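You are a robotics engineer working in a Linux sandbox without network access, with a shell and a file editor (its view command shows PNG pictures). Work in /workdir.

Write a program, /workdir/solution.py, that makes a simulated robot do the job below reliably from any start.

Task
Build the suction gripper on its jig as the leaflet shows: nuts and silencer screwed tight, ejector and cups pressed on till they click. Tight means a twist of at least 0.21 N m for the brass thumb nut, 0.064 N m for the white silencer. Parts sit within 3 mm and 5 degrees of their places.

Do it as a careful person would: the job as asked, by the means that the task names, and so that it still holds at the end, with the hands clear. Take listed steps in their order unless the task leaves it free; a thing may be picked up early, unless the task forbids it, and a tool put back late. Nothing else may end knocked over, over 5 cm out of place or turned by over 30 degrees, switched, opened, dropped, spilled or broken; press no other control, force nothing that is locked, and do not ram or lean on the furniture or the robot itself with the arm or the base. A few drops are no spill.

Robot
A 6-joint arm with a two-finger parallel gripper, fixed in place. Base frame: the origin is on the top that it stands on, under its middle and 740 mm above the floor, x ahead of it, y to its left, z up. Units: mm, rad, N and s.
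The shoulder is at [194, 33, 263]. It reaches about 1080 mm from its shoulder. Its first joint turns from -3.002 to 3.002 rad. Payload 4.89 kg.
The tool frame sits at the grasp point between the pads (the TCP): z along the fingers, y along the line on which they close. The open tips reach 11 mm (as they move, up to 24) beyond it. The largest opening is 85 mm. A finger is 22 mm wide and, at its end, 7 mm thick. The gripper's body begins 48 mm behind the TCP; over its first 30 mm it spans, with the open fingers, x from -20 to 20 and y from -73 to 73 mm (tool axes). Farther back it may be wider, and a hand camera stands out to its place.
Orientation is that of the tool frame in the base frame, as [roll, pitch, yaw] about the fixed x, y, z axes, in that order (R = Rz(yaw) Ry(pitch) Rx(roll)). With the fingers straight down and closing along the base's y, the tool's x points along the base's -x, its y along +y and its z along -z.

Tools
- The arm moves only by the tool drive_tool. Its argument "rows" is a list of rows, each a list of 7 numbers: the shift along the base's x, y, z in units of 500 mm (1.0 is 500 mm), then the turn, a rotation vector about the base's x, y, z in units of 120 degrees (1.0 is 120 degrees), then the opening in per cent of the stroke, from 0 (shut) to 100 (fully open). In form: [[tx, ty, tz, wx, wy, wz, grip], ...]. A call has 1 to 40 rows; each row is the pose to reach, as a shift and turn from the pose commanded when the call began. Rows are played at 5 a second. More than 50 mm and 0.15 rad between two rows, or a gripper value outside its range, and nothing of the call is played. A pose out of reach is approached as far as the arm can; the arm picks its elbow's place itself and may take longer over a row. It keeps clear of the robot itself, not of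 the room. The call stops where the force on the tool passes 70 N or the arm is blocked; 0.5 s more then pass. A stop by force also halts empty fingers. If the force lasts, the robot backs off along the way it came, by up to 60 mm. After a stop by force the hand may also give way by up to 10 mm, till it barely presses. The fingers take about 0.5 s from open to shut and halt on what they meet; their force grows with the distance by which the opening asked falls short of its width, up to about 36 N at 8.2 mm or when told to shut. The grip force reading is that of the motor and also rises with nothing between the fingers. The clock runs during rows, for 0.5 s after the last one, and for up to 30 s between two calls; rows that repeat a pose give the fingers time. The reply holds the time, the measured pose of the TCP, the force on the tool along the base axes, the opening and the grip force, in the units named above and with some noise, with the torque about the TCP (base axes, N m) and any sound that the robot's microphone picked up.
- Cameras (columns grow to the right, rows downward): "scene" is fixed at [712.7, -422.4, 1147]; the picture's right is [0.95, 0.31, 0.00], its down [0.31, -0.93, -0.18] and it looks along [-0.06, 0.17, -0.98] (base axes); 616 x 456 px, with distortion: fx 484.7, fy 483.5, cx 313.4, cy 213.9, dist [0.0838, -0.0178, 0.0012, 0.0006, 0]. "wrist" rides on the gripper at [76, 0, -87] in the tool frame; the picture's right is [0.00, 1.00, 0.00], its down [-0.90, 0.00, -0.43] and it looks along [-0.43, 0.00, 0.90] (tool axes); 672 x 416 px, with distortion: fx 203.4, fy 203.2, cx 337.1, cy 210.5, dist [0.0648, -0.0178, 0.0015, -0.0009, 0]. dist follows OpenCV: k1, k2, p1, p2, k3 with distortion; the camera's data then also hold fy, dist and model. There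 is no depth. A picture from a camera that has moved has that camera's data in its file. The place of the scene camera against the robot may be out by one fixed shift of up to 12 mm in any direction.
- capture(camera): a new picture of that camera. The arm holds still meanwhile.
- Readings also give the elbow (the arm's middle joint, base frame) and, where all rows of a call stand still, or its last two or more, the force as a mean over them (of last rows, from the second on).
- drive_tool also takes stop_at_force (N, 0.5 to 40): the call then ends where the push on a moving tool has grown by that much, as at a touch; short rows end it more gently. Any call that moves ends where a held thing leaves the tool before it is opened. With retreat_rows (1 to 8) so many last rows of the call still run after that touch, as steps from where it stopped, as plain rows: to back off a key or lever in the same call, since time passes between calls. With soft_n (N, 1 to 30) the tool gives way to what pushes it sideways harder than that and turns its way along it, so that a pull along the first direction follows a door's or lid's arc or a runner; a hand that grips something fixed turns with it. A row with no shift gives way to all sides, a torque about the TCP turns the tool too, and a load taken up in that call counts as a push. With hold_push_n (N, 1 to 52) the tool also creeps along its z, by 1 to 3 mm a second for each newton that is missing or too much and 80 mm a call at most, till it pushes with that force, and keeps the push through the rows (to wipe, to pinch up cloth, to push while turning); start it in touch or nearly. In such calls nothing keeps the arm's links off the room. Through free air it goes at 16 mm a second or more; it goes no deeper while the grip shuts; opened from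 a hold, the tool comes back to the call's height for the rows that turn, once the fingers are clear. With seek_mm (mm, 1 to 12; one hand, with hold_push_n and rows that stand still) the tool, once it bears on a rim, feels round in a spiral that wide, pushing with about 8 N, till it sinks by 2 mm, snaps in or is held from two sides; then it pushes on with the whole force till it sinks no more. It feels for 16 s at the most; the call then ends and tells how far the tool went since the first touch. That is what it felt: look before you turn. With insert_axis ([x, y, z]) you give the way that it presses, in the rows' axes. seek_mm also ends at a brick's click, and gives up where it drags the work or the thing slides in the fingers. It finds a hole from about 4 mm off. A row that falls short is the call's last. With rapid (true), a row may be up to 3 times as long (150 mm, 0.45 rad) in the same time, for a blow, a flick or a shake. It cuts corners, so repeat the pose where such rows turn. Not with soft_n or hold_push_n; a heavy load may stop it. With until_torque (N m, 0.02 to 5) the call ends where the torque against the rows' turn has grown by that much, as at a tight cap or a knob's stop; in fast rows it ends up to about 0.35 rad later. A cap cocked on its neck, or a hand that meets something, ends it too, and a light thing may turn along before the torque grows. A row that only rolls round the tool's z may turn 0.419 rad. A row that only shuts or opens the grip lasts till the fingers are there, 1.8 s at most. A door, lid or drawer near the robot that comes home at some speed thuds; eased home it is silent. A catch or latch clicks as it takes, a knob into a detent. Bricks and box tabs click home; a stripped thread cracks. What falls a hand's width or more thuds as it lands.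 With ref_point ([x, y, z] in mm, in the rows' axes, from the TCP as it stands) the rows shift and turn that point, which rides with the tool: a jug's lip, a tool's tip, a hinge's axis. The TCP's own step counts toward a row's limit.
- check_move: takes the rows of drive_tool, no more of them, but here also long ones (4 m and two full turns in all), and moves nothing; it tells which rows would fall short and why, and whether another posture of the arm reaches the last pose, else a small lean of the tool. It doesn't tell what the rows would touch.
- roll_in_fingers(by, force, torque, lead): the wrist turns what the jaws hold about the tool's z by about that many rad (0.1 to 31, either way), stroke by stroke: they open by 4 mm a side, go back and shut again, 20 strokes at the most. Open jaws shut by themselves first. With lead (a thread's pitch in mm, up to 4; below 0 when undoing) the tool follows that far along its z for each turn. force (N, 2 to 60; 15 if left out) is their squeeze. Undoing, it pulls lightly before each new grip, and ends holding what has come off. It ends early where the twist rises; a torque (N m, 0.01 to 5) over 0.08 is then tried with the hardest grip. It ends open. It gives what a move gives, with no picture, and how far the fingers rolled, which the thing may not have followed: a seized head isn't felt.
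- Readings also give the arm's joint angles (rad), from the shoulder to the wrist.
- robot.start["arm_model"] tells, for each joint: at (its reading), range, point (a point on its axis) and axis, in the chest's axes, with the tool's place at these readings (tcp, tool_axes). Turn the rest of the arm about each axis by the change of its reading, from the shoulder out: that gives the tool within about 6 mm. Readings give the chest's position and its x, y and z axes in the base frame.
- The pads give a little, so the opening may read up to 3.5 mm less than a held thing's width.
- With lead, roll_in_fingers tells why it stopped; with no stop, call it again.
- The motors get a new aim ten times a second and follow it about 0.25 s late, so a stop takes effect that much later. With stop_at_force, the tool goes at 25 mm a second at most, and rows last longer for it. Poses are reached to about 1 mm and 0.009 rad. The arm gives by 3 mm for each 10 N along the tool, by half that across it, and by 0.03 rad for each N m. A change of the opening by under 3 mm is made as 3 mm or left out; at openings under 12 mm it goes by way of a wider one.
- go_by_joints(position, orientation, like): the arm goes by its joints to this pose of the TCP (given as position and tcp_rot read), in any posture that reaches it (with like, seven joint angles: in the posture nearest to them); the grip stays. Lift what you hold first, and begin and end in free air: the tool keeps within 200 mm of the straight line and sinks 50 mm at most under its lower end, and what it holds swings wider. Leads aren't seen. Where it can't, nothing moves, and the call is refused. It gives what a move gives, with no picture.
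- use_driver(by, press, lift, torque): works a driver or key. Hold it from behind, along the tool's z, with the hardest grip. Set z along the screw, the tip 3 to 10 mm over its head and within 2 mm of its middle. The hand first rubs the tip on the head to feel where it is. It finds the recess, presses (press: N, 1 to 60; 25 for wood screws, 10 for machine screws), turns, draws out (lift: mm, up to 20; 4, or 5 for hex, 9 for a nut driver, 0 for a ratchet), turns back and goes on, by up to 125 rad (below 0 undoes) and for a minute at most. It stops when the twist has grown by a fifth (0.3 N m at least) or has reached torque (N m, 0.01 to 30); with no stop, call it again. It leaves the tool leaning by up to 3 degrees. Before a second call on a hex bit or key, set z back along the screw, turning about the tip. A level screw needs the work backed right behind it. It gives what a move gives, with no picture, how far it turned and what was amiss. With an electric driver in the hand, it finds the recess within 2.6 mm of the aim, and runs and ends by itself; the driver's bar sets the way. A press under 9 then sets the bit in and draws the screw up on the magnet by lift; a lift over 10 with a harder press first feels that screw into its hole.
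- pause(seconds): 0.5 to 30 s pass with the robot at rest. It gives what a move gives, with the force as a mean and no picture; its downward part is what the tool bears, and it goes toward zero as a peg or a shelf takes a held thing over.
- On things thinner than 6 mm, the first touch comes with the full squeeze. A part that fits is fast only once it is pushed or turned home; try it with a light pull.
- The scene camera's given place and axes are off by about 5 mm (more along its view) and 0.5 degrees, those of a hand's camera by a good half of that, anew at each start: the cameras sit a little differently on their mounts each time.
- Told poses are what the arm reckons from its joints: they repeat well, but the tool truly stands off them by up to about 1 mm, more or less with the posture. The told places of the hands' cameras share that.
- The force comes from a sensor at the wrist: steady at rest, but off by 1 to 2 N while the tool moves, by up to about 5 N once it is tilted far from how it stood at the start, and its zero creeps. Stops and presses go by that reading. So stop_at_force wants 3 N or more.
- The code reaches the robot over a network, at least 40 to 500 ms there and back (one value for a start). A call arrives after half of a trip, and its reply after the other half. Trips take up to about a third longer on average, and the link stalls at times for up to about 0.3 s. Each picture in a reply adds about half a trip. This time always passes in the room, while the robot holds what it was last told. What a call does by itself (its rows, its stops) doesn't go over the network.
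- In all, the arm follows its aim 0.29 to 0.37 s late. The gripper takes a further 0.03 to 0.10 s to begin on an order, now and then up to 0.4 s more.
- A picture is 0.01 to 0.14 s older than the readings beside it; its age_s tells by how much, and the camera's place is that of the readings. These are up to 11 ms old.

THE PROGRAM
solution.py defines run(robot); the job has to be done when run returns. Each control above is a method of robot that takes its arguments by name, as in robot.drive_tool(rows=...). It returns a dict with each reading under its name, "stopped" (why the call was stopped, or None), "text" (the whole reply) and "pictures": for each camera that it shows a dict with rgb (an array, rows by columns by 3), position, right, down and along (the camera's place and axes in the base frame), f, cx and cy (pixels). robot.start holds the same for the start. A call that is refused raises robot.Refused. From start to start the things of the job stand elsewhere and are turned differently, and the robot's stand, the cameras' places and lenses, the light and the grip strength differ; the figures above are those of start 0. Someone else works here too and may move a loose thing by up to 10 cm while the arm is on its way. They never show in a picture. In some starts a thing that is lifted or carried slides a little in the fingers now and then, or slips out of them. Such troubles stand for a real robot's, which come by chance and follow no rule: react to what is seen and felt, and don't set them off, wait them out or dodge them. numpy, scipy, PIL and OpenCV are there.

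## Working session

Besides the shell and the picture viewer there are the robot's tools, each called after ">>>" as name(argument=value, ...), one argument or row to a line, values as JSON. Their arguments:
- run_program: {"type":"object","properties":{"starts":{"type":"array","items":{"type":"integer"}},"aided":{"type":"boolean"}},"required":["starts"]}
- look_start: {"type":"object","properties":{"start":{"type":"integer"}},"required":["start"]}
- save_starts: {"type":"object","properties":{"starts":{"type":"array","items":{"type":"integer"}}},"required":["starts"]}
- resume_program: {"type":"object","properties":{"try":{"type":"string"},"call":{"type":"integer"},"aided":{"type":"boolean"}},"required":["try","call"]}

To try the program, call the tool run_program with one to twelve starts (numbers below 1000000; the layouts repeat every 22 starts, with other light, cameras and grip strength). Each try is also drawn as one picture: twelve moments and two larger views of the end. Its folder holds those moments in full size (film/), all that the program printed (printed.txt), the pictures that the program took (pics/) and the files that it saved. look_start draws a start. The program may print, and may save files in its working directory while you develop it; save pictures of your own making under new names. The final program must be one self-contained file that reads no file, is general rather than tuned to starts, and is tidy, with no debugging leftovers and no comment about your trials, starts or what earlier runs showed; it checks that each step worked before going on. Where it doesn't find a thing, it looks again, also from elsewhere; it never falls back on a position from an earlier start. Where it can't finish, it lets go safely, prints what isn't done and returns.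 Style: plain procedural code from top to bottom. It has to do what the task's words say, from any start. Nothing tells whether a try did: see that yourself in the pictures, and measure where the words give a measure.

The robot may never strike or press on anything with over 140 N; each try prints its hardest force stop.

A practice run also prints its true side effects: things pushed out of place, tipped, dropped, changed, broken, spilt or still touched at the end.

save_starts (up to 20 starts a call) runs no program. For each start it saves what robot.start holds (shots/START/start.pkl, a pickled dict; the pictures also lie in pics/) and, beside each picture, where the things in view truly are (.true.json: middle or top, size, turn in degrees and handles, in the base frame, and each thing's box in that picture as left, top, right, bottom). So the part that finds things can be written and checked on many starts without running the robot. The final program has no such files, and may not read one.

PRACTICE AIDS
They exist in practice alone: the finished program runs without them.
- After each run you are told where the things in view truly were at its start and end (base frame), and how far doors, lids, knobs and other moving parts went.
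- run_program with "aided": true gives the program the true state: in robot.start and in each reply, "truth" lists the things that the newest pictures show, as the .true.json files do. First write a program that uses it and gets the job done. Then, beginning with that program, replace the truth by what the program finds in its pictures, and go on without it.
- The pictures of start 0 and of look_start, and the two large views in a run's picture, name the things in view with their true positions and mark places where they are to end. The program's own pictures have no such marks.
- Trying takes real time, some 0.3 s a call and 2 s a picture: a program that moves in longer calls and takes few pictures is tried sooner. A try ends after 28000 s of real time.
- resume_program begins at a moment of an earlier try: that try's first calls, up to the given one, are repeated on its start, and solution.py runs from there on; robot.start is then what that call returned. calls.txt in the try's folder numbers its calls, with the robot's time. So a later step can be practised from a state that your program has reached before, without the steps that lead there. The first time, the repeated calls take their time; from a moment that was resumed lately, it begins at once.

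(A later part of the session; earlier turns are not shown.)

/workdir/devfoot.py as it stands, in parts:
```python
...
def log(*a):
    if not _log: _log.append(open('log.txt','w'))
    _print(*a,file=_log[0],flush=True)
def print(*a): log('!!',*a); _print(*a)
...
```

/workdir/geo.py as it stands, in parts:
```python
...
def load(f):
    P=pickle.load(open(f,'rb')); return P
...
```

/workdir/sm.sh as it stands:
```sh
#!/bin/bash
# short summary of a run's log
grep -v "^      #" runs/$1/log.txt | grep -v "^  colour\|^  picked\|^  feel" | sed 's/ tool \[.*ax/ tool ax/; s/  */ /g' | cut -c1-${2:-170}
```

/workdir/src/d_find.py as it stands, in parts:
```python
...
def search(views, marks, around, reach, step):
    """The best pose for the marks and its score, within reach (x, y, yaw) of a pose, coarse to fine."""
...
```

>>> run_program(
  starts=[110,111,112,113,114,115,116,117,118,119,120,121],
  aided=true,
)

```text
start 110: the program ran to its end; ended at 1682 s after 830 calls; force stops 0; side effects: none; picture: runs/035_start110/film.png
truly, at the start (base frame, mm): gripper spine middle [269.0, -267.0, 20.0], turned 6.0 degrees; black cup rail middle [411.0, -86.0, 23.0], turned 155.0 degrees; yellow buffer sleeve middle [903.0, -221.0, 19.0], turned 70.0 degrees; yellow buffer sleeve middle [1065.0, -18.0, 11.0], turned 21.0 degrees; black cup rail middle [311.0, -90.0, 23.0], turned 4.0 degrees; yellow buffer sleeve middle [789.0, -69.0, 19.0], turned -149.0 degrees; yellow buffer sleeve middle [874.0, -284.0, 11.0], turned 61.0 degrees; brass thumb nut middle [706.0, 6.0, 10.0], turned -165.0 degrees; blue suction cup middle [528.0, 35.0, 17.0], turned 173.0 degrees; blue suction cup middle [934.0, 45.0, 17.0], turned 80.0 degrees; brass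 thumb nut middle [814.0, 26.0, 8.0], turned 91.0 degrees; blue suction cup middle [830.0, -143.0, 25.0], turned 153.0 degrees; blue suction cup middle [688.0, -287.0, 17.0], turned 25.0 degrees; red vacuum ejector middle [197.0, -116.0, 13.0], turned 25.0 degrees; white silencer middle [857.0, -7.0, 11.0], turned 122.0 degrees; leaflet middle [623.0, 176.0, 133.0], turned 0.0 degrees
truly, at the end (base frame, mm): gripper spine middle [600.0, -110.0, 60.0], turned 180.0 degrees; black cup rail middle [694.0, -110.0, 79.0], turned 180.0 degrees; yellow buffer sleeve middle [504.0, -190.0, 81.0], turned 54.0 degrees; yellow buffer sleeve middle [694.0, -190.0, 81.0], turned 50.0 degrees; black cup rail middle [505.0, -110.0, 79.0], turned 0.0 degrees; yellow buffer sleeve middle [505.0, -31.0, 81.0], turned 151.0 degrees; yellow buffer sleeve middle [694.0, -31.0, 81.0], turned 75.0 degrees; brass thumb nut middle [505.0, -110.0, 78.0], turned 3.0 degrees; blue suction cup middle [504.0, -190.0, 109.0], turned 142.0 degrees; blue suction cup middle [694.0, -190.0, 109.0], turned 51.0 degrees; brass thumb nut middle [695.0, -110.0, 78.0], turned 48.0 degrees; blue suction cup middle [695.0, -30.0, 109.0], turned 156.0 degrees; blue suction cup middle [505.0, -30.0, 109.0], turned 40.0 degrees; red vacuum ejector middle [600.0, -110.0, 69.0], turned 180.0 degrees; white silencer middle [600.0, -110.0, 91.0], turned 79.0 degrees; leaflet middle [623.0, 176.0, 133.0], turned 0.0 degrees
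Trying again: the fingers met something above the sleeve.
The gripper is built.

start 111: the program ran to its end; ended at 1674 s after 963 calls; force stops 0; side effects: none; picture: runs/035_start111/film.png
truly, at the start (base frame, mm): gripper spine middle [258.0, -500.0, 20.0], turned -179.0 degrees; black cup rail middle [339.0, -270.0, 23.0], turned -43.0 degrees; yellow buffer sleeve middle [483.0, -402.0, 21.0], turned -8.0 degrees; yellow buffer sleeve middle [451.0, -203.0, 11.0], turned 21.0 degrees; black cup rail middle [198.0, -290.0, 23.0], turned -5.0 degrees; yellow buffer sleeve middle [993.0, -466.0, 11.0], turned 135.0 degrees; yellow buffer sleeve middle [685.0, -234.0, 11.0], turned 65.0 degrees; brass thumb nut middle [419.0, -401.0, 18.0], turned 118.0 degrees; blue suction cup middle [678.0, -299.0, 25.0], turned -34.0 degrees; blue suction cup middle [849.0, -225.0, 17.0], turned -77.0 degrees; brass thumb nut middle [784.0, -554.0, 8.0], turned -131.0 degrees; blue suction cup middle [989.0, -287.0, 17.0], turned 144.0 degrees; blue suction cup middle [780.0, -385.0, 25.0], turned -32.0 degrees; red vacuum ejector middle [479.0, -561.0, 13.0], turned 3.0 degrees; white silencer middle [768.0, -253.0, 11.0], turned -29.0 degrees
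truly, at the end (base frame, mm): gripper spine middle [500.0, -360.0, 60.0], turned 180.0 degrees; black cup rail middle [405.0, -360.0, 79.0], turned 180.0 degrees; yellow buffer sleeve middle [405.0, -440.0, 81.0], turned -37.0 degrees; black cup rail middle [595.0, -360.0, 79.0], turned 0.0 degrees; yellow buffer sleeve middle [405.0, -281.0, 81.0], turned 106.0 degrees; yellow buffer sleeve middle [596.0, -280.0, 81.0], turned 50.0 degrees; brass thumb nut middle [405.0, -360.0, 78.0], turned 90.0 degrees; blue suction cup middle [404.0, -440.0, 109.0], turned -63.0 degrees; blue suction cup middle [594.0, -440.0, 109.0], turned -106.0 degrees; brass thumb nut middle [595.0, -360.0, 78.0], turned -167.0 degrees; blue suction cup middle [405.0, -280.0, 109.0], turned 116.0 degrees; blue suction cup middle [595.0, -280.0, 109.0], turned -31.0 degrees; red vacuum ejector middle [500.0, -360.0, 69.0], turned -1.0 degrees; white silencer middle [500.0, -360.0, 91.0], turned -117.0 degrees; leaflet middle [473.0, -39.0, 133.0], turned -5.0 degrees
The gripper is built.

start 112: the program ran to its end; ended at 1843 s after 1217 calls; force stops 0; side effects: none; picture: runs/035_start112/film.png
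truly, at the start (base frame, mm): gripper spine middle [493.0, -191.0, 20.0], turned -163.0 degrees; black cup rail middle [463.0, -5.0, 23.0], turned 7.0 degrees; yellow buffer sleeve middle [684.0, 123.0, 11.0], turned -174.0 degrees; yellow buffer sleeve middle [883.0, -4.0, 19.0], turned 28.0 degrees; black cup rail middle [319.0, 70.0, 23.0], turned -3.0 degrees; yellow buffer sleeve middle [1017.0, -71.0, 19.0], turned 53.0 degrees; yellow buffer sleeve middle [821.0, -201.0, 11.0], turned 94.0 degrees; brass thumb nut middle [919.0, -167.0, 12.0], turned -17.0 degrees; blue suction cup middle [1086.0, -194.0, 17.0], turned 85.0 degrees; blue suction cup middle [799.0, -141.0, 17.0], turned -96.0 degrees; brass thumb nut middle [977.0, -200.0, 8.0], turned 39.0 degrees; blue suction cup middle [690.0, -195.0, 17.0], turned 74.0 degrees; blue suction cup middle [937.0, 109.0, 17.0], turned 98.0 degrees; red vacuum ejector middle [376.0, -30.0, 13.0], turned 96.0 degrees; white silencer middle [708.0, -76.0, 21.0], turned 96.0 degrees; leaflet middle [639.0, 298.0, 133.0], turned -3.0 degrees
truly, at the end (base frame, mm): gripper spine middle [650.0, -10.0, 60.0], turned 0.0 degrees; black cup rail middle [744.0, -10.0, 79.0], turned 0.0 degrees; yellow buffer sleeve middle [745.0, -90.0, 81.0], turned 172.0 degrees; black cup rail middle [554.0, -10.0, 79.0], turned 0.0 degrees; yellow buffer sleeve middle [555.0, 71.0, 81.0], turned 85.0 degrees; yellow buffer sleeve middle [744.0, 70.0, 81.0], turned 111.0 degrees; brass thumb nut middle [555.0, -10.0, 78.0], turned -62.0 degrees; blue suction cup middle [1185.0, -223.0, 17.0], turned 92.0 degrees; blue suction cup middle [745.0, -90.0, 109.0], turned -93.0 degrees; brass thumb nut middle [745.0, -10.0,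 78.0], turned 21.0 degrees; blue suction cup middle [554.0, -90.0, 109.0], turned 76.0 degrees; blue suction cup middle [744.0, 70.0, 109.0], turned 99.0 degrees; red vacuum ejector middle [649.0, -10.0, 70.0], turned -179.0 degrees; white silencer middle [649.0, -10.0, 92.0], turned 69.0 degrees; leaflet middle [641.0, 300.0, 133.0], turned -3.0 degrees
Trying again: the sleeve has left the fingers.
Trying again: there is no room to move the cup.
Trying again: there is no room to move the cup.
Trying again: there is no room to move the cup.
Trying again: there is no room to move the cup.
Trying again: there is no room to move the cup.
Trying again: there is no room to move the cup.
Trying again: there is no room to move the cup.
Trying again: there is no room to move the cup.
Trying again: there is no room to move the cup.
Trying again: there is no room to move the cup.
Trying again: there is no room to move the cup.
Trying again: there is no room to move the cup.
Giving up: there is no room to move the cup.
Not fitted: 1 x cup.

start 113: the program ran to its end; ended at 2103 s after 1190 calls; force stops 0; side effects: none; picture: runs/035_start113/film.png
truly, at the start (base frame, mm): gripper spine middle [236.0, -405.0, 20.0], turned 8.0 degrees; black cup rail middle [304.0, -247.0, 23.0], turned -3.0 degrees; yellow buffer sleeve middle [892.0, -468.0, 11.0], turned 45.0 degrees; yellow buffer sleeve middle [504.0, -219.0, 21.0], turned 125.0 degrees; black cup rail middle [246.0, -212.0, 23.0], turned 2.0 degrees; yellow buffer sleeve middle [546.0, -296.0, 21.0], turned -116.0 degrees; yellow buffer sleeve middle [819.0, -404.0, 19.0], turned -20.0 degrees; brass thumb nut middle [680.0, -135.0, 8.0], turned 175.0 degrees; blue suction cup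 middle [791.0, -274.0, 25.0], turned -100.0 degrees; blue suction cup middle [820.0, -469.0, 17.0], turned 25.0 degrees; brass thumb nut middle [653.0, -453.0, 8.0], turned -96.0 degrees; blue suction cup middle [768.0, -161.0, 17.0], turned -99.0 degrees; blue suction cup middle [1019.0, -287.0, 17.0], turned -98.0 degrees; red vacuum ejector middle [171.0, -258.0, 13.0], turned 100.0 degrees; white silencer middle [937.0, -110.0, 11.0], turned -71.0 degrees; leaflet middle [485.0, 8.0, 133.0], turned 1.0 degrees
truly, at the end (base frame, mm): gripper spine middle [500.0, -260.0, 60.0], turned 180.0 degrees; black cup rail middle [405.0, -259.0, 79.0], turned -1.0 degrees; yellow buffer sleeve middle [406.0, -180.0, 81.0], turned 46.0 degrees; yellow buffer sleeve middle [594.0, -340.0, 81.0], turned 79.0 degrees; black cup rail middle [595.0, -261.0, 79.0], turned 0.0 degrees; yellow buffer sleeve middle [404.0, -339.0, 81.0], turned -115.0 degrees; yellow buffer sleeve middle [596.0, -181.0, 81.0], turned -19.0 degrees; brass thumb nut middle [595.0, -261.0, 78.0], turned 125.0 degrees; blue suction cup middle [594.0, -341.0, 109.0], turned -111.0 degrees; blue suction cup middle [406.0, -179.0, 109.0], turned 22.0 degrees; brass thumb nut middle [405.0, -259.0, 78.0], turned -130.0 degrees; blue suction cup middle [595.0, -181.0, 109.0], turned -114.0 degrees; blue suction cup middle [404.0, -339.0, 109.0], turned 127.0 degrees; red vacuum ejector middle [500.0, -260.0, 69.0], turned 180.0 degrees; white silencer middle [500.0, -260.0, 91.0], turned -144.0 degrees; leaflet middle [485.0, 10.0, 133.0], turned 1.0 degrees
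Trying again: the ejector has left the fingers.
The gripper is built.

start 114: the program ran to its end; ended at 2084 s after 1422 calls; force stops 0; side effects: none; picture: runs/035_start114/film.png
truly, at the start (base frame, mm): gripper spine middle [278.0, -471.0, 20.0], turned 7.0 degrees; black cup rail middle [364.0, -248.0, 23.0], turned 154.0 degrees; yellow buffer sleeve middle [517.0, -221.0, 21.0], turned 92.0 degrees; yellow buffer sleeve middle [674.0, -273.0, 21.0], turned 142.0 degrees; black cup rail middle [275.0, -295.0, 23.0], turned 0.0 degrees; yellow buffer sleeve middle [884.0, -527.0, 11.0], turned -148.0 degrees; yellow buffer sleeve middle [800.0, -450.0, 19.0], turned 14.0 degrees; brass thumb nut middle [820.0, -397.0, 16.0], turned 11.0 degrees; blue suction cup middle [603.0, -386.0, 27.0], turned -88.0 degrees; blue suction cup middle [852.0, -160.0, 17.0], turned -10.0 degrees; brass thumb nut middle [525.0, -366.0, 18.0], turned -39.0 degrees; blue suction cup middle [953.0, -320.0, 25.0], turned 162.0 degrees; blue suction cup middle [941.0, -139.0, 17.0], turned 170.0 degrees; red vacuum ejector middle [210.0, -330.0, 13.0], turned 120.0 degrees; white silencer middle [747.0, -394.0, 19.0], turned 17.0 degrees; leaflet middle [458.0, 5.0, 133.0], turned 7.0 degrees
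truly, at the end (base frame, mm): gripper spine middle [550.0, -310.0, 60.0], turned 0.0 degrees; black cup rail middle [454.0, -309.0, 79.0], turned 180.0 degrees; black cup rail middle [644.0, -310.0, 79.0], turned 0.0 degrees; yellow buffer sleeve middle [454.0, -390.0, 81.0], turned -143.0 degrees; yellow buffer sleeve middle [455.0, -230.0, 81.0], turned -15.0 degrees; brass thumb nut middle [645.0, -311.0, 78.0], turned -13.0 degrees; blue suction cup middle [454.0, -389.0, 109.0], turned -101.0 degrees; blue suction cup middle [455.0, -229.0, 109.0], turned -37.0 degrees; brass thumb nut middle [455.0, -310.0, 78.0], turned -57.0 degrees; blue suction cup middle [644.0, -390.0, 109.0], turned 141.0 degrees; blue suction cup middle [645.0, -230.0, 109.0], turned 157.0 degrees; red vacuum ejector middle [550.0, -310.0, 69.0], turned 180.0 degrees; white silencer middle [550.0, -310.0, 91.0], turned 2.0 degrees; leaflet middle [457.0, 9.0, 133.0], turned 7.0 degrees
Trying again: the silencer has left the fingers.
Trying again: the rail has left the fingers.
Trying again: the fingers did not close on the sleeve.
The gripper is built.

start 115: the program ran to its end; ended at 1495 s after 878 calls; force stops 0; side effects: none; picture: runs/035_start115/film.png
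truly, at the start (base frame, mm): gripper spine middle [232.0, -224.0, 20.0], turned -16.0 degrees; black cup rail middle [355.0, -18.0, 23.0], turned 16.0 degrees; yellow buffer sleeve middle [562.0, -228.0, 11.0], turned -88.0 degrees; yellow buffer sleeve middle [664.0, 79.0, 11.0], turned 20.0 degrees; black cup rail middle [273.0, -26.0, 23.0], turned 1.0 degrees; yellow buffer sleeve middle [639.0, -202.0, 11.0], turned -88.0 degrees; yellow buffer sleeve middle [688.0, 33.0, 11.0], turned -118.0 degrees; brass thumb nut middle [498.0, -223.0, 8.0], turned 177.0 degrees; blue suction cup middle [832.0, 130.0, 17.0], turned -170.0 degrees; blue suction cup middle [725.0, -269.0, 17.0], turned -35.0 degrees; brass thumb nut middle [757.0, -200.0, 16.0], turned -118.0 degrees; blue suction cup middle [1045.0, -79.0, 17.0], turned 166.0 degrees; blue suction cup middle [727.0, 90.0, 17.0], turned 70.0 degrees; red vacuum ejector middle [173.0, -51.0, 13.0], turned -97.0 degrees; white silencer middle [851.0, -249.0, 11.0], turned 109.0 degrees
truly, at the end (base frame, mm): gripper spine middle [550.0, -60.0, 60.0], turned 180.0 degrees; black cup rail middle [646.0, -60.0, 79.0], turned 0.0 degrees; yellow buffer sleeve middle [646.0, 20.0, 81.0], turned -58.0 degrees; yellow buffer sleeve middle [646.0, -139.0, 81.0], turned 7.0 degrees; black cup rail middle [455.0, -60.0, 79.0], turned 1.0 degrees; yellow buffer sleeve middle [455.0, 19.0, 81.0], turned -73.0 degrees; brass thumb nut middle [645.0, -60.0, 78.0], turned 167.0 degrees; blue suction cup middle [646.0, -140.0, 109.0], turned 162.0 degrees; blue suction cup middle [454.0, 20.0, 109.0], turned -18.0 degrees; brass thumb nut middle [455.0, -60.0, 78.0], turned -150.0 degrees; blue suction cup middle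 [645.0, 20.0, 109.0], turned -154.0 degrees; blue suction cup middle [456.0, -140.0, 109.0], turned 41.0 degrees; red vacuum ejector middle [550.0, -60.0, 69.0], turned 0.0 degrees; white silencer middle [550.0, -60.0, 91.0], turned -61.0 degrees; leaflet middle [535.0, 255.0, 133.0], turned -7.0 degrees
Trying again: the spine meets something above its place.
The gripper is built.

start 116: the program ran to its end; ended at 1837 s after 1017 calls; force stops 0; side effects: none; picture: runs/035_start116/film.png
truly, at the start (base frame, mm): gripper spine middle [440.0, -247.0, 20.0], turned 48.0 degrees; black cup rail middle [328.0, 0.0, 23.0], turned 38.0 degrees; yellow buffer sleeve middle [896.0, 441.0, 11.0], turned -69.0 degrees; yellow buffer sleeve middle [934.0, 269.0, 19.0], turned 85.0 degrees; black cup rail middle [239.0, -61.0, 23.0], turned -163.0 degrees; yellow buffer sleeve middle [596.0, 457.0, 11.0], turned 111.0 degrees; yellow buffer sleeve middle [744.0, 436.0, 11.0], turned -67.0 degrees; brass thumb nut middle [752.0, 332.0, 16.0], turned -45.0 degrees; blue suction cup middle [648.0, 201.0, 17.0], turned -58.0 degrees; blue suction cup middle [704.0, 44.0, 17.0], turned 55.0 degrees; brass thumb nut middle [567.0, 181.0, 18.0], turned -172.0 degrees; blue suction cup middle [825.0, 282.0, 25.0], turned -20.0 degrees; blue suction cup middle [791.0, 197.0, 25.0], turned 112.0 degrees; red vacuum ejector middle [439.0, -111.0, 13.0], turned -17.0 degrees; white silencer middle [908.0, 166.0, 11.0], turned -125.0 degrees; leaflet middle [333.0, 332.0, 133.0], turned 42.0 degrees
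truly, at the end (base frame, mm): gripper spine middle [537.0, 99.0, 60.0], turned 45.0 degrees; black cup rail middle [605.0, 165.0, 79.0], turned 45.0 degrees; yellow buffer sleeve middle [525.0, -24.0, 81.0], turned -113.0 degrees; yellow buffer sleeve middle [661.0, 109.0, 81.0], turned 73.0 degrees; black cup rail middle [469.0, 32.0, 79.0], turned -136.0 degrees; yellow buffer sleeve middle [550.0, 222.0, 81.0], turned 96.0 degrees; yellow buffer sleeve middle [414.0, 89.0, 81.0], turned -96.0 degrees; brass thumb nut middle [605.0, 165.0, 78.0], turned -105.0 degrees; blue suction cup middle [549.0, 222.0, 109.0], turned -31.0 degrees; blue suction cup middle [526.0, -25.0, 109.0], turned 40.0 degrees; brass thumb nut middle [470.0, 32.0, 78.0], turned 121.0 degrees; blue suction cup middle [662.0, 108.0, 109.0], turned -35.0 degrees; blue suction cup middle [413.0, 89.0, 109.0], turned 95.0 degrees; red vacuum ejector middle [537.0, 99.0, 69.0], turned 44.0 degrees; white silencer middle [537.0, 99.0, 91.0], turned -121.0 degrees; leaflet middle [333.0, 332.0, 133.0], turned 42.0 degrees
Trying again: the sleeve has left the fingers.
Trying again: the cup has slid in the fingers.
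The gripper is built.

start 117: the program ran to its end; ended at 1628 s after 1020 calls; force stops 0; side effects: none; picture: runs/035_start117/film.png
truly, at the start (base frame, mm): gripper spine middle [366.0, -319.0, 20.0], turned -7.0 degrees; black cup rail middle [406.0, -109.0, 23.0], turned -161.0 degrees; yellow buffer sleeve middle [814.0, -347.0, 11.0], turned -67.0 degrees; yellow buffer sleeve middle [878.0, -367.0, 11.0], turned 130.0 degrees; black cup rail middle [308.0, -128.0, 23.0], turned 8.0 degrees; yellow buffer sleeve middle [680.0, -354.0, 11.0], turned 92.0 degrees; yellow buffer sleeve middle [752.0, -254.0, 10.0], turned 105.0 degrees; brass thumb nut middle [626.0, -311.0, 8.0], turned 137.0 degrees; blue suction cup middle [764.0, -207.0, 24.0], turned 61.0 degrees; blue suction cup middle [823.0, -19.0, 17.0], turned -47.0 degrees; brass thumb nut middle [886.0, -155.0, 16.0], turned 145.0 degrees; blue suction cup middle [654.0, -116.0, 27.0], turned -113.0 degrees; blue suction cup middle [1008.0, -255.0, 25.0], turned 56.0 degrees; red vacuum ejector middle [204.0, -85.0, 13.0], turned 25.0 degrees; white silencer middle [1079.0, 4.0, 11.0], turned 58.0 degrees
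truly, at the end (base frame, mm): gripper spine middle [600.0, -160.0, 60.0], turned 0.0 degrees; black cup rail middle [505.0, -161.0, 79.0], turned -180.0 degrees; yellow buffer sleeve middle [694.0, -79.0, 81.0], turned -52.0 degrees; yellow buffer sleeve middle [695.0, -239.0, 81.0], turned 129.0 degrees; black cup rail middle [695.0, -159.0, 79.0], turned 0.0 degrees; yellow buffer sleeve middle [506.0, -241.0, 81.0], turned 98.0 degrees; yellow buffer sleeve middle [504.0, -81.0, 81.0], turned 16.0 degrees; brass thumb nut middle [505.0, -160.0, 78.0], turned 128.0 degrees; blue suction cup middle [694.0, -79.0, 109.0], turned -171.0 degrees; blue suction cup middle [505.0, -241.0, 109.0], turned -78.0 degrees; brass thumb nut middle [695.0, -159.0, 78.0], turned 109.0 degrees; blue suction cup middle [695.0, -239.0, 109.0], turned -112.0 degrees; blue suction cup middle [505.0, -81.0, 109.0], turned 117.0 degrees; red vacuum ejector middle [600.0, -160.0, 69.0], turned -179.0 degrees; white silencer middle [600.0, -160.0, 91.0], turned 24.0 degrees; leaflet middle [577.0, 154.0, 133.0], turned 5.0 degrees
Trying again: the cup has left the fingers.
The gripper is built.

start 118: the simulator could not run this start; take another

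start 119: the program ran to its end; ended at 1619 s after 1000 calls; force stops 0; side effects: none; picture: runs/035_start119/film.png
truly, at the start (base frame, mm): gripper spine middle [179.0, -518.0, 20.0], turned -6.0 degrees; black cup rail middle [314.0, -293.0, 23.0], turned -19.0 degrees; yellow buffer sleeve middle [564.0, -508.0, 11.0], turned 56.0 degrees; yellow buffer sleeve middle [1039.0, -354.0, 11.0], turned 33.0 degrees; black cup rail middle [208.0, -323.0, 23.0], turned -2.0 degrees; yellow buffer sleeve middle [899.0, -549.0, 11.0], turned 121.0 degrees; yellow buffer sleeve middle [580.0, -410.0, 21.0], turned 166.0 degrees; brass thumb nut middle [646.0, -279.0, 8.0], turned 3.0 degrees; blue suction cup middle [651.0, -552.0, 17.0], turned -79.0 degrees; blue suction cup middle [758.0, -226.0, 17.0], turned 34.0 degrees; brass thumb nut middle [832.0, -347.0, 16.0], turned 172.0 degrees; blue suction cup middle [920.0, -400.0, 25.0], turned -53.0 degrees; blue suction cup middle [639.0, -464.0, 17.0], turned -54.0 degrees; red vacuum ejector middle [127.0, -446.0, 13.0], turned 14.0 degrees; white silencer middle [532.0, -405.0, 21.0], turned 126.0 degrees; leaflet middle [537.0, -47.0, 133.0], turned -8.0 degrees
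truly, at the end (base frame, mm): gripper spine middle [500.0, -360.0, 60.0], turned 0.0 degrees; black cup rail middle [405.0, -360.0, 79.0], turned -1.0 degrees; yellow buffer sleeve middle [406.0, -280.0, 81.0], turned 55.0 degrees; yellow buffer sleeve middle [594.0, -441.0, 81.0], turned 69.0 degrees; black cup rail middle [595.0, -361.0, 79.0], turned 0.0 degrees; yellow buffer sleeve middle [595.0, -280.0, 81.0], turned 136.0 degrees; yellow buffer sleeve middle [404.0, -440.0, 81.0], turned 165.0 degrees; brass thumb nut middle [405.0, -359.0, 78.0], turned -56.0 degrees; blue suction cup middle [404.0, -440.0, 109.0], turned -90.0 degrees; blue suction cup middle [406.0, -280.0, 109.0], turned 4.0 degrees; brass thumb nut middle [595.0, -360.0, 78.0], turned 119.0 degrees; blue suction cup middle [594.0, -441.0, 109.0], turned -68.0 degrees; blue suction cup middle [595.0, -281.0, 109.0], turned -38.0 degrees; red vacuum ejector middle [500.0, -360.0, 69.0], turned 0.0 degrees; white silencer middle [500.0, -360.0, 91.0], turned -8.0 degrees; leaflet middle [538.0, -45.0, 133.0], turned -8.0 degrees
The gripper is built.

start 120: the program ran to its end; ended at 1632 s after 964 calls; force stops 0; side effects: none; picture: runs/035_start120/film.png
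truly, at the start (base frame, mm): gripper spine middle [351.0, -221.0, 20.0], turned 4.0 degrees; black cup rail middle [425.0, 31.0, 23.0], turned -14.0 degrees; yellow buffer sleeve middle [444.0, -163.0, 10.0], turned -82.0 degrees; yellow buffer sleeve middle [726.0, -243.0, 11.0], turned -69.0 degrees; black cup rail middle [338.0, -5.0, 23.0], turned 5.0 degrees; yellow buffer sleeve middle [1085.0, -124.0, 10.0], turned 97.0 degrees; yellow buffer sleeve middle [948.0, -4.0, 19.0], turned 147.0 degrees; brass thumb nut middle [743.0, 84.0, 8.0], turned 163.0 degrees; blue suction cup middle [806.0, -250.0, 17.0], turned -165.0 degrees; blue suction cup middle [978.0, -91.0, 25.0], turned 95.0 degrees; brass thumb nut middle [629.0, -209.0, 8.0], turned 169.0 degrees; blue suction cup middle [956.0, 114.0, 17.0], turned 42.0 degrees; blue suction cup middle [913.0, -245.0, 17.0], turned 19.0 degrees; red vacuum ejector middle [235.0, -69.0, 13.0], turned -26.0 degrees; white silencer middle [690.0, -98.0, 21.0], turned -150.0 degrees
truly, at the end (base frame, mm): gripper spine middle [600.0, -60.0, 60.0], turned 0.0 degrees; black cup rail middle [505.0, -60.0, 79.0], turned 0.0 degrees; yellow buffer sleeve middle [695.0, -140.0, 81.0], turned -103.0 degrees; yellow buffer sleeve middle [505.0, 19.0, 81.0], turned -54.0 degrees; black cup rail middle [695.0, -60.0, 79.0], turned 0.0 degrees; yellow buffer sleeve middle [505.0, -141.0, 81.0], turned -103.0 degrees; brass thumb nut middle [695.0, -60.0, 78.0], turned 112.0 degrees; blue suction cup middle [505.0, 20.0, 109.0], turned -149.0 degrees; blue suction cup middle [695.0, -140.0, 109.0], turned 84.0 degrees; brass thumb nut middle [505.0, -60.0, 78.0], turned 154.0 degrees; blue suction cup middle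 [695.0, 20.0, 109.0], turned 28.0 degrees; blue suction cup middle [505.0, -140.0, 109.0], turned 4.0 degrees; red vacuum ejector middle [600.0, -60.0, 69.0], turned -180.0 degrees; white silencer middle [600.0, -60.0, 91.0], turned -51.0 degrees; leaflet middle [604.0, 268.0, 133.0], turned 0.0 degrees; parts board middle [926.0, -89.0, 10.0], turned -1.0 degrees
Trying again: the ejector has left the fingers.
The gripper is built.

start 121: the program ran to its end; ended at 1524 s after 848 calls; force stops 0; side effects: none; picture: runs/035_start121/film.png
truly, at the start (base frame, mm): gripper spine middle [395.0, -554.0, 20.0], turned 169.0 degrees; black cup rail middle [299.0, -235.0, 23.0], turned -168.0 degrees; yellow buffer sleeve middle [882.0, -475.0, 19.0], turned -155.0 degrees; yellow buffer sleeve middle [780.0, -303.0, 19.0], turned 92.0 degrees; black cup rail middle [200.0, -324.0, 23.0], turned -2.0 degrees; yellow buffer sleeve middle [569.0, -509.0, 11.0], turned 154.0 degrees; yellow buffer sleeve middle [834.0, -437.0, 19.0], turned 10.0 degrees; brass thumb nut middle [431.0, -303.0, 18.0], turned -37.0 degrees; blue suction cup middle [894.0, -157.0, 17.0], turned -2.0 degrees; blue suction cup middle [787.0, -531.0, 17.0], turned -78.0 degrees; brass thumb nut middle [440.0, -405.0, 18.0], turned -115.0 degrees; blue suction cup middle [700.0, -413.0, 25.0], turned 133.0 degrees; blue suction cup middle [680.0, -237.0, 17.0], turned 150.0 degrees; red vacuum ejector middle [92.0, -354.0, 13.0], turned -4.0 degrees; white silencer middle [582.0, -415.0, 21.0], turned -144.0 degrees
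truly, at the end (base frame, mm): gripper spine middle [500.0, -360.0, 60.0], turned -180.0 degrees; black cup rail middle [595.0, -360.0, 79.0], turned 180.0 degrees; yellow buffer sleeve middle [595.0, -280.0, 81.0], turned -170.0 degrees; yellow buffer sleeve middle [406.0, -279.0, 81.0], turned 60.0 degrees; black cup rail middle [405.0, -359.0, 79.0], turned -1.0 degrees; yellow buffer sleeve middle [595.0, -440.0, 81.0], turned 154.0 degrees; yellow buffer sleeve middle [404.0, -439.0, 81.0], turned -21.0 degrees; brass thumb nut middle [595.0, -360.0, 78.0], turned -66.0 degrees; blue suction cup middle [595.0, -280.0, 109.0], turned -35.0 degrees; blue suction cup middle [406.0, -279.0, 109.0], turned -92.0 degrees; brass thumb nut middle [405.0, -360.0, 78.0], turned -159.0 degrees; blue suction cup middle [595.0, -440.0, 109.0], turned 136.0 degrees; blue suction cup middle [404.0, -439.0, 109.0], turned 122.0 degrees; red vacuum ejector middle [500.0, -360.0, 69.0], turned 0.0 degrees; white silencer middle [500.0, -360.0, 91.0], turned 114.0 degrees; leaflet middle [621.0, -93.0, 133.0], turned 0.0 degrees
The gripper is built.
```

```bash
cd /workdir; ./sm.sh 035_start112 200 | sed -n 1,32p; cat > t41.py <<'E'
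import pickle,glob,sys
import numpy as np
last=None
for f in sorted(glob.glob(f'runs/{sys.argv[1]}/v*.pkl')):
    P=pickle.load(open(f,'rb'))
    L=[(x['centre'],x['yaw'],x.get('tilt')) for x in P['truth'] or [] if x['name'].endswith(sys.argv[2]) and eval(sys.argv[3],dict(c=x['centre']))]
    if L and L!=last: print(f[-9:],L); last=L
E
python3 t41.py 035_start112 cup 'c[0]>1000'
```

```text
== find_bench call 0 t0 real 0
 leaflet False [634.3 201. 0. ] y-2.2 ax[0. 0. 1.] -> [642.5 197.3 0. ] y-2.2 ax[0. 0. 1.]
 calibrate True [650.3 -10. 0. ] y-0.1 ax[0. 0. 1.] eye [ 2.03 -2.03 8.39] [-0.52 0.01 0.61]
 leaflet True [642.5 197.3 0. ] y-2.2 ax[0. 0. 1.] -> [635.6 202. 0.7] y-3.0 ax[ 0. -0. 1.]
 scan: rail[463 -5 23] T0 0.84=0.90*0.71 err[ 0.5 -0.2 -0.2] T0 | sleeve[684 123 11] T0 0.78=0.89*0.72 err[ 0.2 0.3 -0. ] T0 | rail[320 70 23] T0 0.76=0.84*0.67 err[ 1.1 0.4 -0.2] T0 | cup[938 110 17]
== lay_out call 88 t73.8 real 239
 scan: sleeve[1017 -71 19] T0 0.77=0.88*0.72 err[ 0.1 -0.2 -0. ] T0
 pick sleeve[1017 -71 19] T0 0.77=0.88*0.72 err[ 0.1 -0.2 -0. ] T0 tool ax[ 0.17 0.1 -0.98] open 33
!! Trying again: the sleeve has left the fingers.
 scan: sleeve[ 821 -200 11] T0 0.75=0.85*0.73 err[-0.1 0.5 -0.1] T0 | cup[938 109 17] T0 0.73=0.85*0.70 err[ 0.7 0.4 -0.2] T0 | sleeve[884 -4 19] T0 0.72=0.87*0.66 err[ 0.6 0.3 -0.2] T0 | cup[1086 -19
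 scan: 
 scan: nut[ 978 -200 8] T0 0.75=0.84*0.75 err[ 0.7 0.2 -0. ] T0 | cup[1186 -224 17] T0 0.63=0.74*0.70 err[ 1.3 -0.5 -0.2] T0 | sleeve[ 959 -105 18] T90 0.63=0.86*0.59 err[ 0.1 -0.1 0.4] T90 | nut[ 919
 scan: nut[ 977 -200 8] T0 0.76=0.89*0.69 err[0.5 0.1 0.1] T0 | nut[ 919 -167 13] T46 0.66=0.91*0.60 err[-0. -0.3 0.8] T47
 pick nut[ 977 -200 8] T0 0.76=0.89*0.69 err[0.5 0.1 0.1] T0 tool ax[ 0.11 0.16 -0.98] open 42
 in_hand moved [ 0.1 0.2 -0. ] [ 0. -0. -0.] err[0.4 0.2 0.2] T0
 let go nut [950.7 229.7 0.1] y29.8 ax[0. 0. 1.] tool ax [ 0.02 0.19 -0.98]
 scan: sleeve[ 959 -105 18] T90 0.65=0.89*0.60 err[ 0.1 -0.1 0.2] T90 | nut[ 919 -167 13] T46 0.61=0.83*0.59 err[-0.3 -0.1 0.5] T47
 pick nut[ 919 -167 13] T46 0.61=0.83*0.59 err[-0.3 -0.1 0.5] T47 tool ax[-0. 0.56 -0.83] open 42
 in_hand moved [-0.8 0.1 0. ] [ 0. 0. -0.] err[-0.3 -0.2 -0.6] T1
 let go nut [ 920. -190.3 0. ] y-24.7 ax[-0.01 -0. 1. ] tool ax [-0. -0.21 -0.98]
 scan: sleeve[ 959 -105 18] T90 0.58=0.89*0.49 err[-0.1 -0.2 0.3] T90
 pick sleeve[ 959 -105 18] T90 0.58=0.89*0.49 err[-0.1 -0.2 0.3] T90 tool ax[ 0. 0. -1.] open 33
 in_hand moved [-0.8 0.1 0. ] [ 0. -0. 0.] err[-0.4 -0.6 0.3] T90
 let go sleeve [854.8 148.9 10.1] y-148.1 ax[ 0.52 -0.86 0.01] tool ax [ 0. -0.01 -1. ]
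 scan: sleeve[860 140 10] T90 0.66=0.94*0.57 err[-0. 0.6 0.3] T90
 pick sleeve[860 140 10] T90 0.66=0.94*0.57 err[-0. 0.6 0.3] T90 tool ax[ 0. 0. -1.] open 33
 in_hand moved [-0.4 0. 0. ] [-0. -0. 0.] err[ 0.7 -0.5 0.2] T90
 let go sleeve [854.7 149. 9.7] y-149.4 ax[ 0.51 -0.86 0. ] tool ax [ 0. 0.01 -1. ]
 scan: sleeve[860 140 10] T90 0.65=0.92*0.55 err[-0.1 -0.2 0.3] T90
 pick sleeve[860 140 10] T90 0.65=0.92*0.55 err[-0.1 -0.2 0.3] T90 tool ax[-0.29 0.48 -0.83] open 33
 in_hand moved [ 0. -0. 1.2] [-0. 0. -0.] err[-0.5 0.8 -0.1] T180
 let go sleeve [800.6 139.6 -0.5] y-171.7 ax[0. 0.01 1. ] tool ax [-0.42 0.71 -0.57]
v0001.pkl [([1086.0, -194.0, 17.0], 85.0, 0)]
v0142.pkl [([1185.0, -223.0, 17.0], 92.0, 0)]
```

```bash
cd /workdir && grep -n "== lay_out" -A62 runs/035_start112/log.txt | cut -c1-190 | grep -v "scan:"; python3 - <<'E'
import pickle,glob
for f in sorted(glob.glob('/workdir/runs/035_start112/v01[0-5]*.pkl')):
    P=pickle.load(open(f,'rb')); print(f[-9:],[x['centre'] for x in P['truth'] or [] if x['centre'][0]>950])
E
```

```text
51:== lay_out  call 88 t73.8 real 239
52-      #94 drive 17  t109.5 p[1000.2, -60.3, 100.7] F[-0.3, 1.4, 2.3] w85.3/0.0
53-      #95 drive 1  t110.4 p[1000.2, -60.3, 101.0] F[-0.3, 1.7, 2.1] w85.3/0.1
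54-      #96 capture
55-      #100 drive 19  t115.8 p[991.6, -85.6, 97.9] F[-0.1, -0.3, 2.0] w85.3/0.1
56-      #101 drive 1  t116.8 p[991.6, -85.5, 97.8] F[0.0, 0.3, 1.4] w85.3/0.0
57-      #102 capture
59-  pick sleeve[1017  -71   19] T0 0.77=0.88*0.72 err[ 0.1 -0.2 -0. ] T0 tool [1013.5  -73.3   39.7] y-150.0 ax[ 0.17  0.1  -0.98] open 33
60-      #108 drive 3  t125.9 p[1013.1, -73.0, 89.1] F[-0.3, 0.0, 0.7] w33.1/0.0
61-      #109 drive 1  t126.9 p[1013.2, -73.4, 89.5] F[-0.1, 0.3, 0.6] w33.1/0.1
62-      #110 capture
63-  colour sleeve 0.87 [1017.2  -71.1    7.9] y0.2 ax[-0. -0.  1.] err[ 0.2 -0.1 -0.1] T0
64-      #111 drive 1  t128.2 p[1013.6, -72.5, 60.1] F[0.2, 0.9, 1.4] w33.1/0.1
65-      #112 drive 1  t129.1 p[1013.7, -73.3, 58.8] F[0.3, 0.4, 1.3] w33.1/0.1
66-      #113 drive 4 [6] t130.7 p[1013.8, -73.4, 39.2] F[-0.2, 0.0, 1.7] w33.1/0.0
67-      #114 drive 3  t132.2 p[1013.8, -73.4, 39.3] F[0.2, 0.1, 1.8] w19.4/42.5
68-  picked w19.4 in_hand [ 2.2 -0.  31.6] y-149.9 ax[-0.2   0.   -0.98]
69-      #115 drive 3  t133.6 p[1012.9, -73.9, 88.8] F[0.0, -0.1, 0.9] w0.0/33.6 stopped in row 3: the held thing left the tool
70-!! Trying again: the sleeve has left the fingers.
71-      #116 drive 3  t135.2 p[1012.9, -73.9, 88.6] F[0.1, -0.2, 0.9] w26.6/0.0
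72-      #120 drive 7  t138.7 p[969.2, -74.1, 165.7] F[0.2, 0.9, -0.5] w85.3/0.0
73-      #121 drive 1  t139.6 p[969.1, -74.1, 165.5] F[0.8, 0.8, -0.5] w85.3/0.0
74-      #122 capture
75-      #126 drive 12  t143.6 p[989.4, 14.0, 145.4] F[-0.5, 1.7, 0.2] w85.3/0.1
76-      #127 drive 1  t144.5 p[989.3, 13.9, 145.2] F[-0.8, 1.7, -0.1] w85.3/0.1
77-      #128 capture
78-      #132 drive 12  t148.5 p[1008.2, -78.8, 171.1] F[0.4, 0.8, 1.4] w85.3/0.1
79-      #133 drive 1  t149.4 p[1008.2, -78.5, 171.1] F[0.4, 0.7, 0.9] w85.3/0.1
80-      #134 capture
82-      #140 drive 6  t171.3 p[1048.4, -215.4, 89.9] F[0.7, 0.9, 4.2] w85.3/0.0
83-      #141 drive 1  t172.2 p[1048.3, -215.3, 89.6] F[0.8, 0.8, 4.2] w85.3/0.0
84-      #142 capture
85-      #146 drive 19  t177.7 p[1020.9, -156.5, 144.6] F[0.5, 0.8, 1.8] w85.3/0.0
86-      #147 drive 1  t178.6 p[1020.9, -156.7, 144.4] F[0.4, 1.1, 1.5] w85.3/0.0
87-      #148 capture
89-      #152 drive 4  t181.7 p[1011.9, -120.1, 176.4] F[-0.2, 1.2, 1.1] w85.3/0.1
90-      #153 drive 1  t182.7 p[1011.9, -120.3, 176.1] F[-0.1, 0.5, 1.1] w85.3/0.1
91-      #154 capture
92-      #158 drive 11  t186.4 p[984.5, -221.4, 176.6] F[0.2, 0.7, 2.2] w85.3/0.2
93-      #159 drive 1  t187.3 p[984.5, -221.4, 176.6] F[0.1, 0.7, 2.7] w85.3/0.0
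94-      #160 capture
96-      #166 drive 15  t210.9 p[973.0, -180.7, 89.9] F[-0.7, 1.2, 0.4] w85.3/0.0
97-      #167 drive 1  t211.8 p[973.0, -180.7, 89.9] F[-0.6, 1.4, 0.4] w85.3/0.0
98-      #168 capture
99-      #172 drive 11  t215.6 p[956.6, -221.1, 87.0] F[-0.1, -0.2, 1.4] w85.3/0.0
100-      #173 drive 1  t216.5 p[956.6, -221.1, 86.9] F[0.0, -0.3, 1.1] w85.3/0.1
101-      #174 capture
103-  pick nut[ 977 -200    8] T0 0.76=0.89*0.69 err[0.5 0.1 0.1] T0 tool [ 975.5 -202.8   27.9] y-125.0 ax[ 0.11  0.16 -0.98] open 42
104-      #180 drive 4  t227.8 p[975.2, -202.8, 78.5] F[0.1, -0.6, 0.1] w42.1/0.0
105-      #181 drive 1  t228.7 p[975.1, -202.9, 78.5] F[0.2, -0.6, 0.2] w42.1/0.0
106-      #182 capture
107-  colour nut 0.83 [ 977.4 -200.    -0. ] y0.0 ax[ 0. -0.  1.] err[ 0.4  0.  -0. ] T0
108-      #183 drive 1  t230.1 p[975.5, -203.0, 48.0] F[-0.1, 0.4, 0.9] w42.1/0.0
109-      #184 drive 4 [6] t231.6 p[975.1, -202.9, 28.2] F[0.5, 0.0, 0.7] w42.1/0.0
110-      #185 drive 3  t233.6 p[975.1, -202.9, 28.2] F[0.7, -0.3, 1.1] w28.8/42.6
111-  picked w28.8 in_hand [ 2.  -0.  28.4] y-124.6 ax[-0.2   0.   -0.98]
112-      #186 drive 3  t235.0 p[975.0, -202.8, 77.8] F[0.5, 0.0, -1.2] w28.8/43.1
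113-      #189 drive 13  t239.0 p[950.2, 225.9, 78.1] F[-0.1, -1.1, -0.7] w27.7/42.8
v0102.pkl [[1017.0, -71.0, 19.0], [1086.0, -194.0, 17.0], [977.0, -200.0, 8.0], [955.0, -50.0, 10.0]]
v0110.pkl [[1017.0, -71.0, 19.0], [1086.0, -194.0, 17.0], [977.0, -200.0, 8.0], [955.0, -50.0, 10.0]]
v0122.pkl [[959.0, -105.0, 18.0], [1086.0, -194.0, 17.0], [977.0, -200.0, 8.0], [955.0, -50.0, 10.0]]
v0128.pkl [[959.0, -105.0, 18.0], [1086.0, -194.0, 17.0], [977.0, -200.0, 8.0], [955.0, -50.0, 10.0]]
v0134.pkl [[959.0, -105.0, 18.0], [1086.0, -194.0, 17.0], [977.0, -200.0, 8.0], [955.0, -50.0, 10.0]]
v0142.pkl [[959.0, -105.0, 18.0], [1185.0, -223.0, 17.0], [977.0, -200.0, 8.0], [955.0, -50.0, 10.0]]
v0148.pkl [[959.0, -105.0, 18.0], [1185.0, -223.0, 17.0], [977.0, -200.0, 8.0], [955.0, -50.0, 10.0]]
v0154.pkl [[959.0, -105.0, 18.0], [1185.0, -223.0, 17.0], [977.0, -200.0, 8.0], [955.0, -50.0, 10.0]]
```

```bash
cd /workdir && cat > t48.py <<'E'
import pickle,glob,sys,re
import numpy as np
for run in sorted(glob.glob('runs/03[045]_*')+glob.glob('runs/02[236]_*')):
    fs=sorted(glob.glob(run+'/v*.pkl')); prev=None; out=[]
    L=open(run+'/log.txt').read().split('\n'); busy=set(); 
    for f in fs:
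        P=pickle.load(open(f,'rb')); T=P.get('truth')
        if not T or 'state' not in P: continue
        T=[x for x in T if x['name'] not in('leaflet','parts board')]
        if prev is not None and P['state']['held'] is None and prev[1] is None:
            for x in T:
                c=np.array(x['centre']); same=[y for y in prev[0] if y['name']==x['name']]
                if same and min(np.linalg.norm(c-y['centre']) for y in same)>25 and c[2]<40:
                    gone=[y for y in same if min(np.linalg.norm(np.array(z['centre'])-y['centre']) for z in T if z['name']==x['name'])>25]
                    for y in gone:
                        d=c-y['centre']
                        if np.linalg.norm(d)<125 and abs(x['tilt']-y['tilt'])<8 and np.linalg.norm(np.array(y['centre'])[:2]-prev[2][:2])>25: out.append(f"{f[-8:-4]} {x['name'].split()[-1]} {np.array(y['centre'],int)} by {d.astype(int)} |{np.linalg.norm(d):.0f}|")
        prev=(T,P['state']['held'],P['tcp'])
    print(run[5:],out)
E
python3 t48.py 2>&1 | grep -v "\[\]$" | cut -c1-260; ls -d runs/03[045]_* runs/02[236]_* | wc -l
```

```text
026_start57 ['0116 rail [456 -51  23] by [-30 -85   0] |90|']
034_start104 ['2418 sleeve [ 330 -100   11] by [-89  -6   0] |89|', '2418 sleeve [ 330 -100   11] by [-91  24   0] |94|']
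034_start92 ['1387 sleeve [430 -10  11] by [ -42 -105    0] |113|', '1387 sleeve [ 490 -100   11] by [-102  -15    0] |103|']
034_start94 ['0102 sleeve [896 441  11] by [ 26 -48   0] |55|']
035_start112 ['0142 cup [1086 -194   17] by [ 99 -29   0] |103|']
56
```

```bash
cd /workdir && grep -B14 -A1 "fingers met something" runs/035_start110/log.txt | cut -c1-210; echo; grep -B14 -A1 "did not close" runs/035_start114/log.txt | cut -c1-210;  echo; grep -B16 -A1 "meets something" runs/035_start115/log.txt | cut -c1-210
```

```text
      #599 drive 1  t1346.5 p[784.8, -65.4, 103.0] F[0.5, 0.5, 0.7] w84.7/0.1
      #600 capture
      #604 drive 16  t1352.6 p[786.5, -73.9, 102.8] F[0.2, 0.5, 0.7] w84.7/0.1
      #605 drive 1  t1353.8 p[786.6, -73.8, 102.9] F[0.4, 0.7, 0.8] w84.7/0.1
      #606 capture
  scan: sleeve[789 -69  19] T0 0.70=0.87*0.62 err[-0.2 -0.2  0. ] T0
  pick sleeve[789 -69  19] T0 0.70=0.87*0.62 err[-0.2 -0.2  0. ] T0 tool [788.8 -69.2  37.2] y-120.0 ax[ 0. -0. -1.] open 33
      #609 drive 3  t1359.1 p[788.6, -69.2, 86.7] F[0.5, 0.6, 1.0] w32.8/0.0
      #610 drive 1  t1360.4 p[788.6, -69.4, 86.8] F[0.6, 0.5, 0.8] w32.8/0.0
      #611 capture
  colour sleeve 0.87 [788.7 -69.    8. ] y-0.5 ax[-0.  0.  1.] err[-0.3  0.  -0. ] T0
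      #612 drive 1  t1362.3 p[788.3, -68.5, 57.1] F[0.7, 0.2, 1.1] w32.8/0.1
      #613 drive 1  t1363.6 p[788.5, -69.5, 57.2] F[0.6, 0.6, 1.0] w32.8/0.0
      #614 drive 4 [6] t1365.8 p[789.3, -69.0, 41.0] F[0.4, -0.1, 1.6] w32.8/0.3 stopped in row 4: FORCE
!! Trying again: the fingers met something above the sleeve.
      #615 drive 3  t1367.4 p[789.3, -68.9, 41.0] F[0.6, 0.3, 1.4] w33.2/0.3

      #1103 drive 1  t1724.0 p[792.3, -448.6, 103.3] F[-1.5, 0.4, 1.2] w85.3/0.0
      #1104 capture
      #1108 drive 16  t1728.6 p[800.4, -444.7, 102.8] F[-0.8, 0.8, 1.2] w85.3/0.2
      #1109 drive 1  t1729.5 p[800.4, -444.7, 102.9] F[-1.1, 0.6, 1.3] w85.3/0.1
      #1110 capture
  scan: sleeve[ 798 -450   19] T0 0.67=0.86*0.60 err[-1.5 -0.8 -0.1] T0
  pick sleeve[ 798 -450   19] T0 0.67=0.86*0.60 err[-1.5 -0.8 -0.1] T0 tool [ 798.5 -449.8   37.1] y60.0 ax[ 0. -0. -1.] open 33
      #1113 drive 3  t1733.1 p[797.8, -449.4, 86.8] F[-0.8, 0.6, 1.1] w33.1/0.0
      #1114 drive 1  t1734.2 p[797.9, -449.3, 86.8] F[-1.0, 0.5, 0.9] w33.1/0.0
      #1115 capture
  colour sleeve 0.86 [ 798.7 -449.9    7.8] y0.1 ax[0. 0. 1.] err[-1.3 -0.9 -0.2] T0
      #1116 drive 1  t1735.4 p[798.6, -449.6, 57.6] F[-1.5, 1.2, 1.4] w33.1/0.0
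      #1117 drive 4 [6] t1737.0 p[798.1, -449.7, 37.2] F[-0.8, 0.7, 1.0] w33.1/0.0
      #1118 drive 3  t1738.7 p[798.1, -449.6, 37.2] F[-0.6, 1.1, 1.0] w0.0/28.3
!! Trying again: the fingers did not close on the sleeve.
      #1119 drive 3  t1740.2 p[798.1, -449.6, 37.2] F[-1.1, 0.9, 0.7] w26.7/0.0

  colour spine 0.80 [ 233.7 -224.3   -0.2] y164.1 ax[ 0. -0.  1.] err[ 1.7 -0.3 -0.7] T0
      #224 drive 1  t295.7 p[233.9, -223.9, 45.5] F[0.3, -0.4, 0.9] w56.3/0.2
      #225 drive 1  t296.6 p[233.2, -224.9, 45.4] F[0.4, -0.1, 0.6] w56.3/0.0
      #226 drive 1  t297.5 p[234.4, -224.4, 45.5] F[0.3, -0.2, 0.5] w56.3/0.1
      #227 drive 1  t298.4 p[233.4, -224.5, 44.9] F[0.3, -0.3, 0.5] w56.3/0.0
      #228 drive 4 [6] t299.9 p[233.4, -224.3, 25.0] F[0.2, -0.4, 0.7] w56.3/0.0
      #229 drive 3  t301.4 p[233.8, -223.8, 24.3] F[0.3, -0.7, 0.2] w44.0/38.0
  picked w44.0 in_hand [ 0.1 -0.  24.5] y180.0 ax[-0.  0. -1.]
      #230 drive 3  t302.9 p[233.9, -223.6, 75.2] F[2.3, -0.3, -8.3] w44.0/37.6
      #232 drive 21  t308.0 p[473.2, -151.5, 96.9] F[-0.4, -0.4, -4.4] w44.0/36.7
      #233 drive 9  t310.6 p[551.5, -59.8, 104.1] F[-0.2, -0.4, -4.3] w44.0/37.5
      #234 drive 1  t311.5 p[551.5, -59.9, 104.1] F[-0.2, -0.7, -4.4] w44.0/37.5
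      #235 capture
  in_hand moved [ 0.1 -0.1 -0. ] [-0.  -0.  -0.1] err[-3.7  0.   0.1] T13
  feel spine [551.3 -59.9  64.5] y-179.6 ax[ 0. -0. -1.]
      #236 drive 1 [6] t313.7 p[551.4, -54.6, 86.7] F[0.1, -0.1, -4.5] w44.0/37.2 stopped in row 1: FORCE
!! Trying again: the spine meets something above its place.
      #237 drive 5  t315.4 p[550.9, -54.5, 136.3] F[0.1, -0.4, -5.3] w44.0/37.3
```

```bash
cd /workdir && grep -A28 "meets something" runs/035_start115/log.txt | cut -c1-180; grep -h "in_hand moved" runs/035_*/log.txt runs/034_*/log.txt | python3 -c "
import sys,re
for l in sys.stdin:
    m=re.search(r'err\[(.*)\] T(\d+)',l)
    if m and max(abs(float(x)) for x in m[1].split())>2.5: print(l.strip())"
```

```text
!! Trying again: the spine meets something above its place.
      #237 drive 5  t315.4 p[550.9, -54.5, 136.3] F[0.1, -0.4, -5.3] w44.0/37.3
      #240 drive 9  t318.6 p[372.7, -242.0, 74.7] F[0.1, -0.2, -4.9] w44.0/37.8
      #241 drive 1  t319.5 p[372.8, -242.0, 74.7] F[0.2, -0.1, -4.8] w44.0/37.2
      #242 capture
  in_hand moved [ 2.3  0.2 -1. ] [-0.   9.1 -0.1] err[-1.6  0.8  1.4] T11
      #243 drive 2  t320.9 p[371.6, -241.0, 53.9] F[0.7, -0.8, -4.2] w44.0/37.5
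      #244 drive 1  t321.9 p[371.5, -241.3, 53.4] F[0.5, -0.7, -4.3] w44.0/36.9
      #245 drive 5 [5] t323.6 p[371.6, -241.4, 31.5] F[0.5, -0.4, -3.9] w44.0/37.1
      #246 drive 10 [3.5] t325.9 p[371.3, -241.2, 24.4] F[-3.7, 4.6, 12.1] w44.0/37.4 stopped in row 8: FORCE
      #247 drive 1  t326.8 p[371.3, -241.1, 29.2] F[0.7, -0.7, -5.2] w44.0/37.3
  let go spine [ 372.6 -241.7    5.6] y-30.0 ax[-0.01  0.    1.  ] tool ax [ 0.14 -0.09 -0.99]
      #248 drive 3  t328.3 p[371.4, -241.1, 29.2] F[0.6, -0.6, -0.4] w54.4/0.2
      #249 drive 4  t329.8 p[371.4, -241.0, 79.5] F[0.5, -0.9, -0.6] w54.4/0.0
      #253 drive 8  t333.0 p[544.9, -59.6, 143.7] F[-0.6, -0.3, -0.3] w85.1/0.0
      #254 drive 1  t333.9 p[544.9, -59.8, 143.7] F[-0.6, -0.1, -0.4] w85.1/0.1
      #255 capture
      #259 drive 16  t338.6 p[552.5, -65.5, 143.7] F[-0.4, -0.1, 0.0] w85.1/0.0
      #260 drive 1  t339.6 p[552.5, -65.5, 143.7] F[-0.2, 0.0, -0.2] w85.1/0.1
      #261 capture
  scan: 
  left_at spine None None
      #265 drive 8  t348.7 p[371.1, -247.3, 108.7] F[0.1, -0.2, 0.3] w85.1/0.0
      #266 drive 1  t349.6 p[371.3, -247.1, 108.7] F[0.2, 0.1, 0.4] w85.1/0.1
      #267 capture
      #271 drive 16  t354.5 p[367.9, -239.2, 108.9] F[0.3, -1.0, 0.1] w85.1/0.1
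      #272 drive 1  t355.4 p[367.9, -239.2, 108.8] F[0.0, -0.9, 0.1] w85.1/0.0
      #273 capture
  scan: spine[ 374 -243   20] T0 0.62=0.77*0.55 err[ 0.3  0.  -0.3] T0
in_hand moved [0.  0.1 6.2] [-0.  0.  0.] err[-3.5 -5.6 -0.3] T4
in_hand moved [ 0.1 -0.1 -0. ] [-0.  -0.  -0.1] err[-3.7  0.   0.1] T13
in_hand moved [ 0.6 -0.1 -0. ] [ 0.  0. -0.] err[0.1 0.6 2.7] T3
in_hand moved [ 0.  -0.   3.4] [ 0.  0. -0.] err[ 2.7  0.2 -0.1] T2
in_hand moved [-0.2  0.   0. ] [-0. -0.  0.] err[ 2.6 -1.   0.4] T11
```

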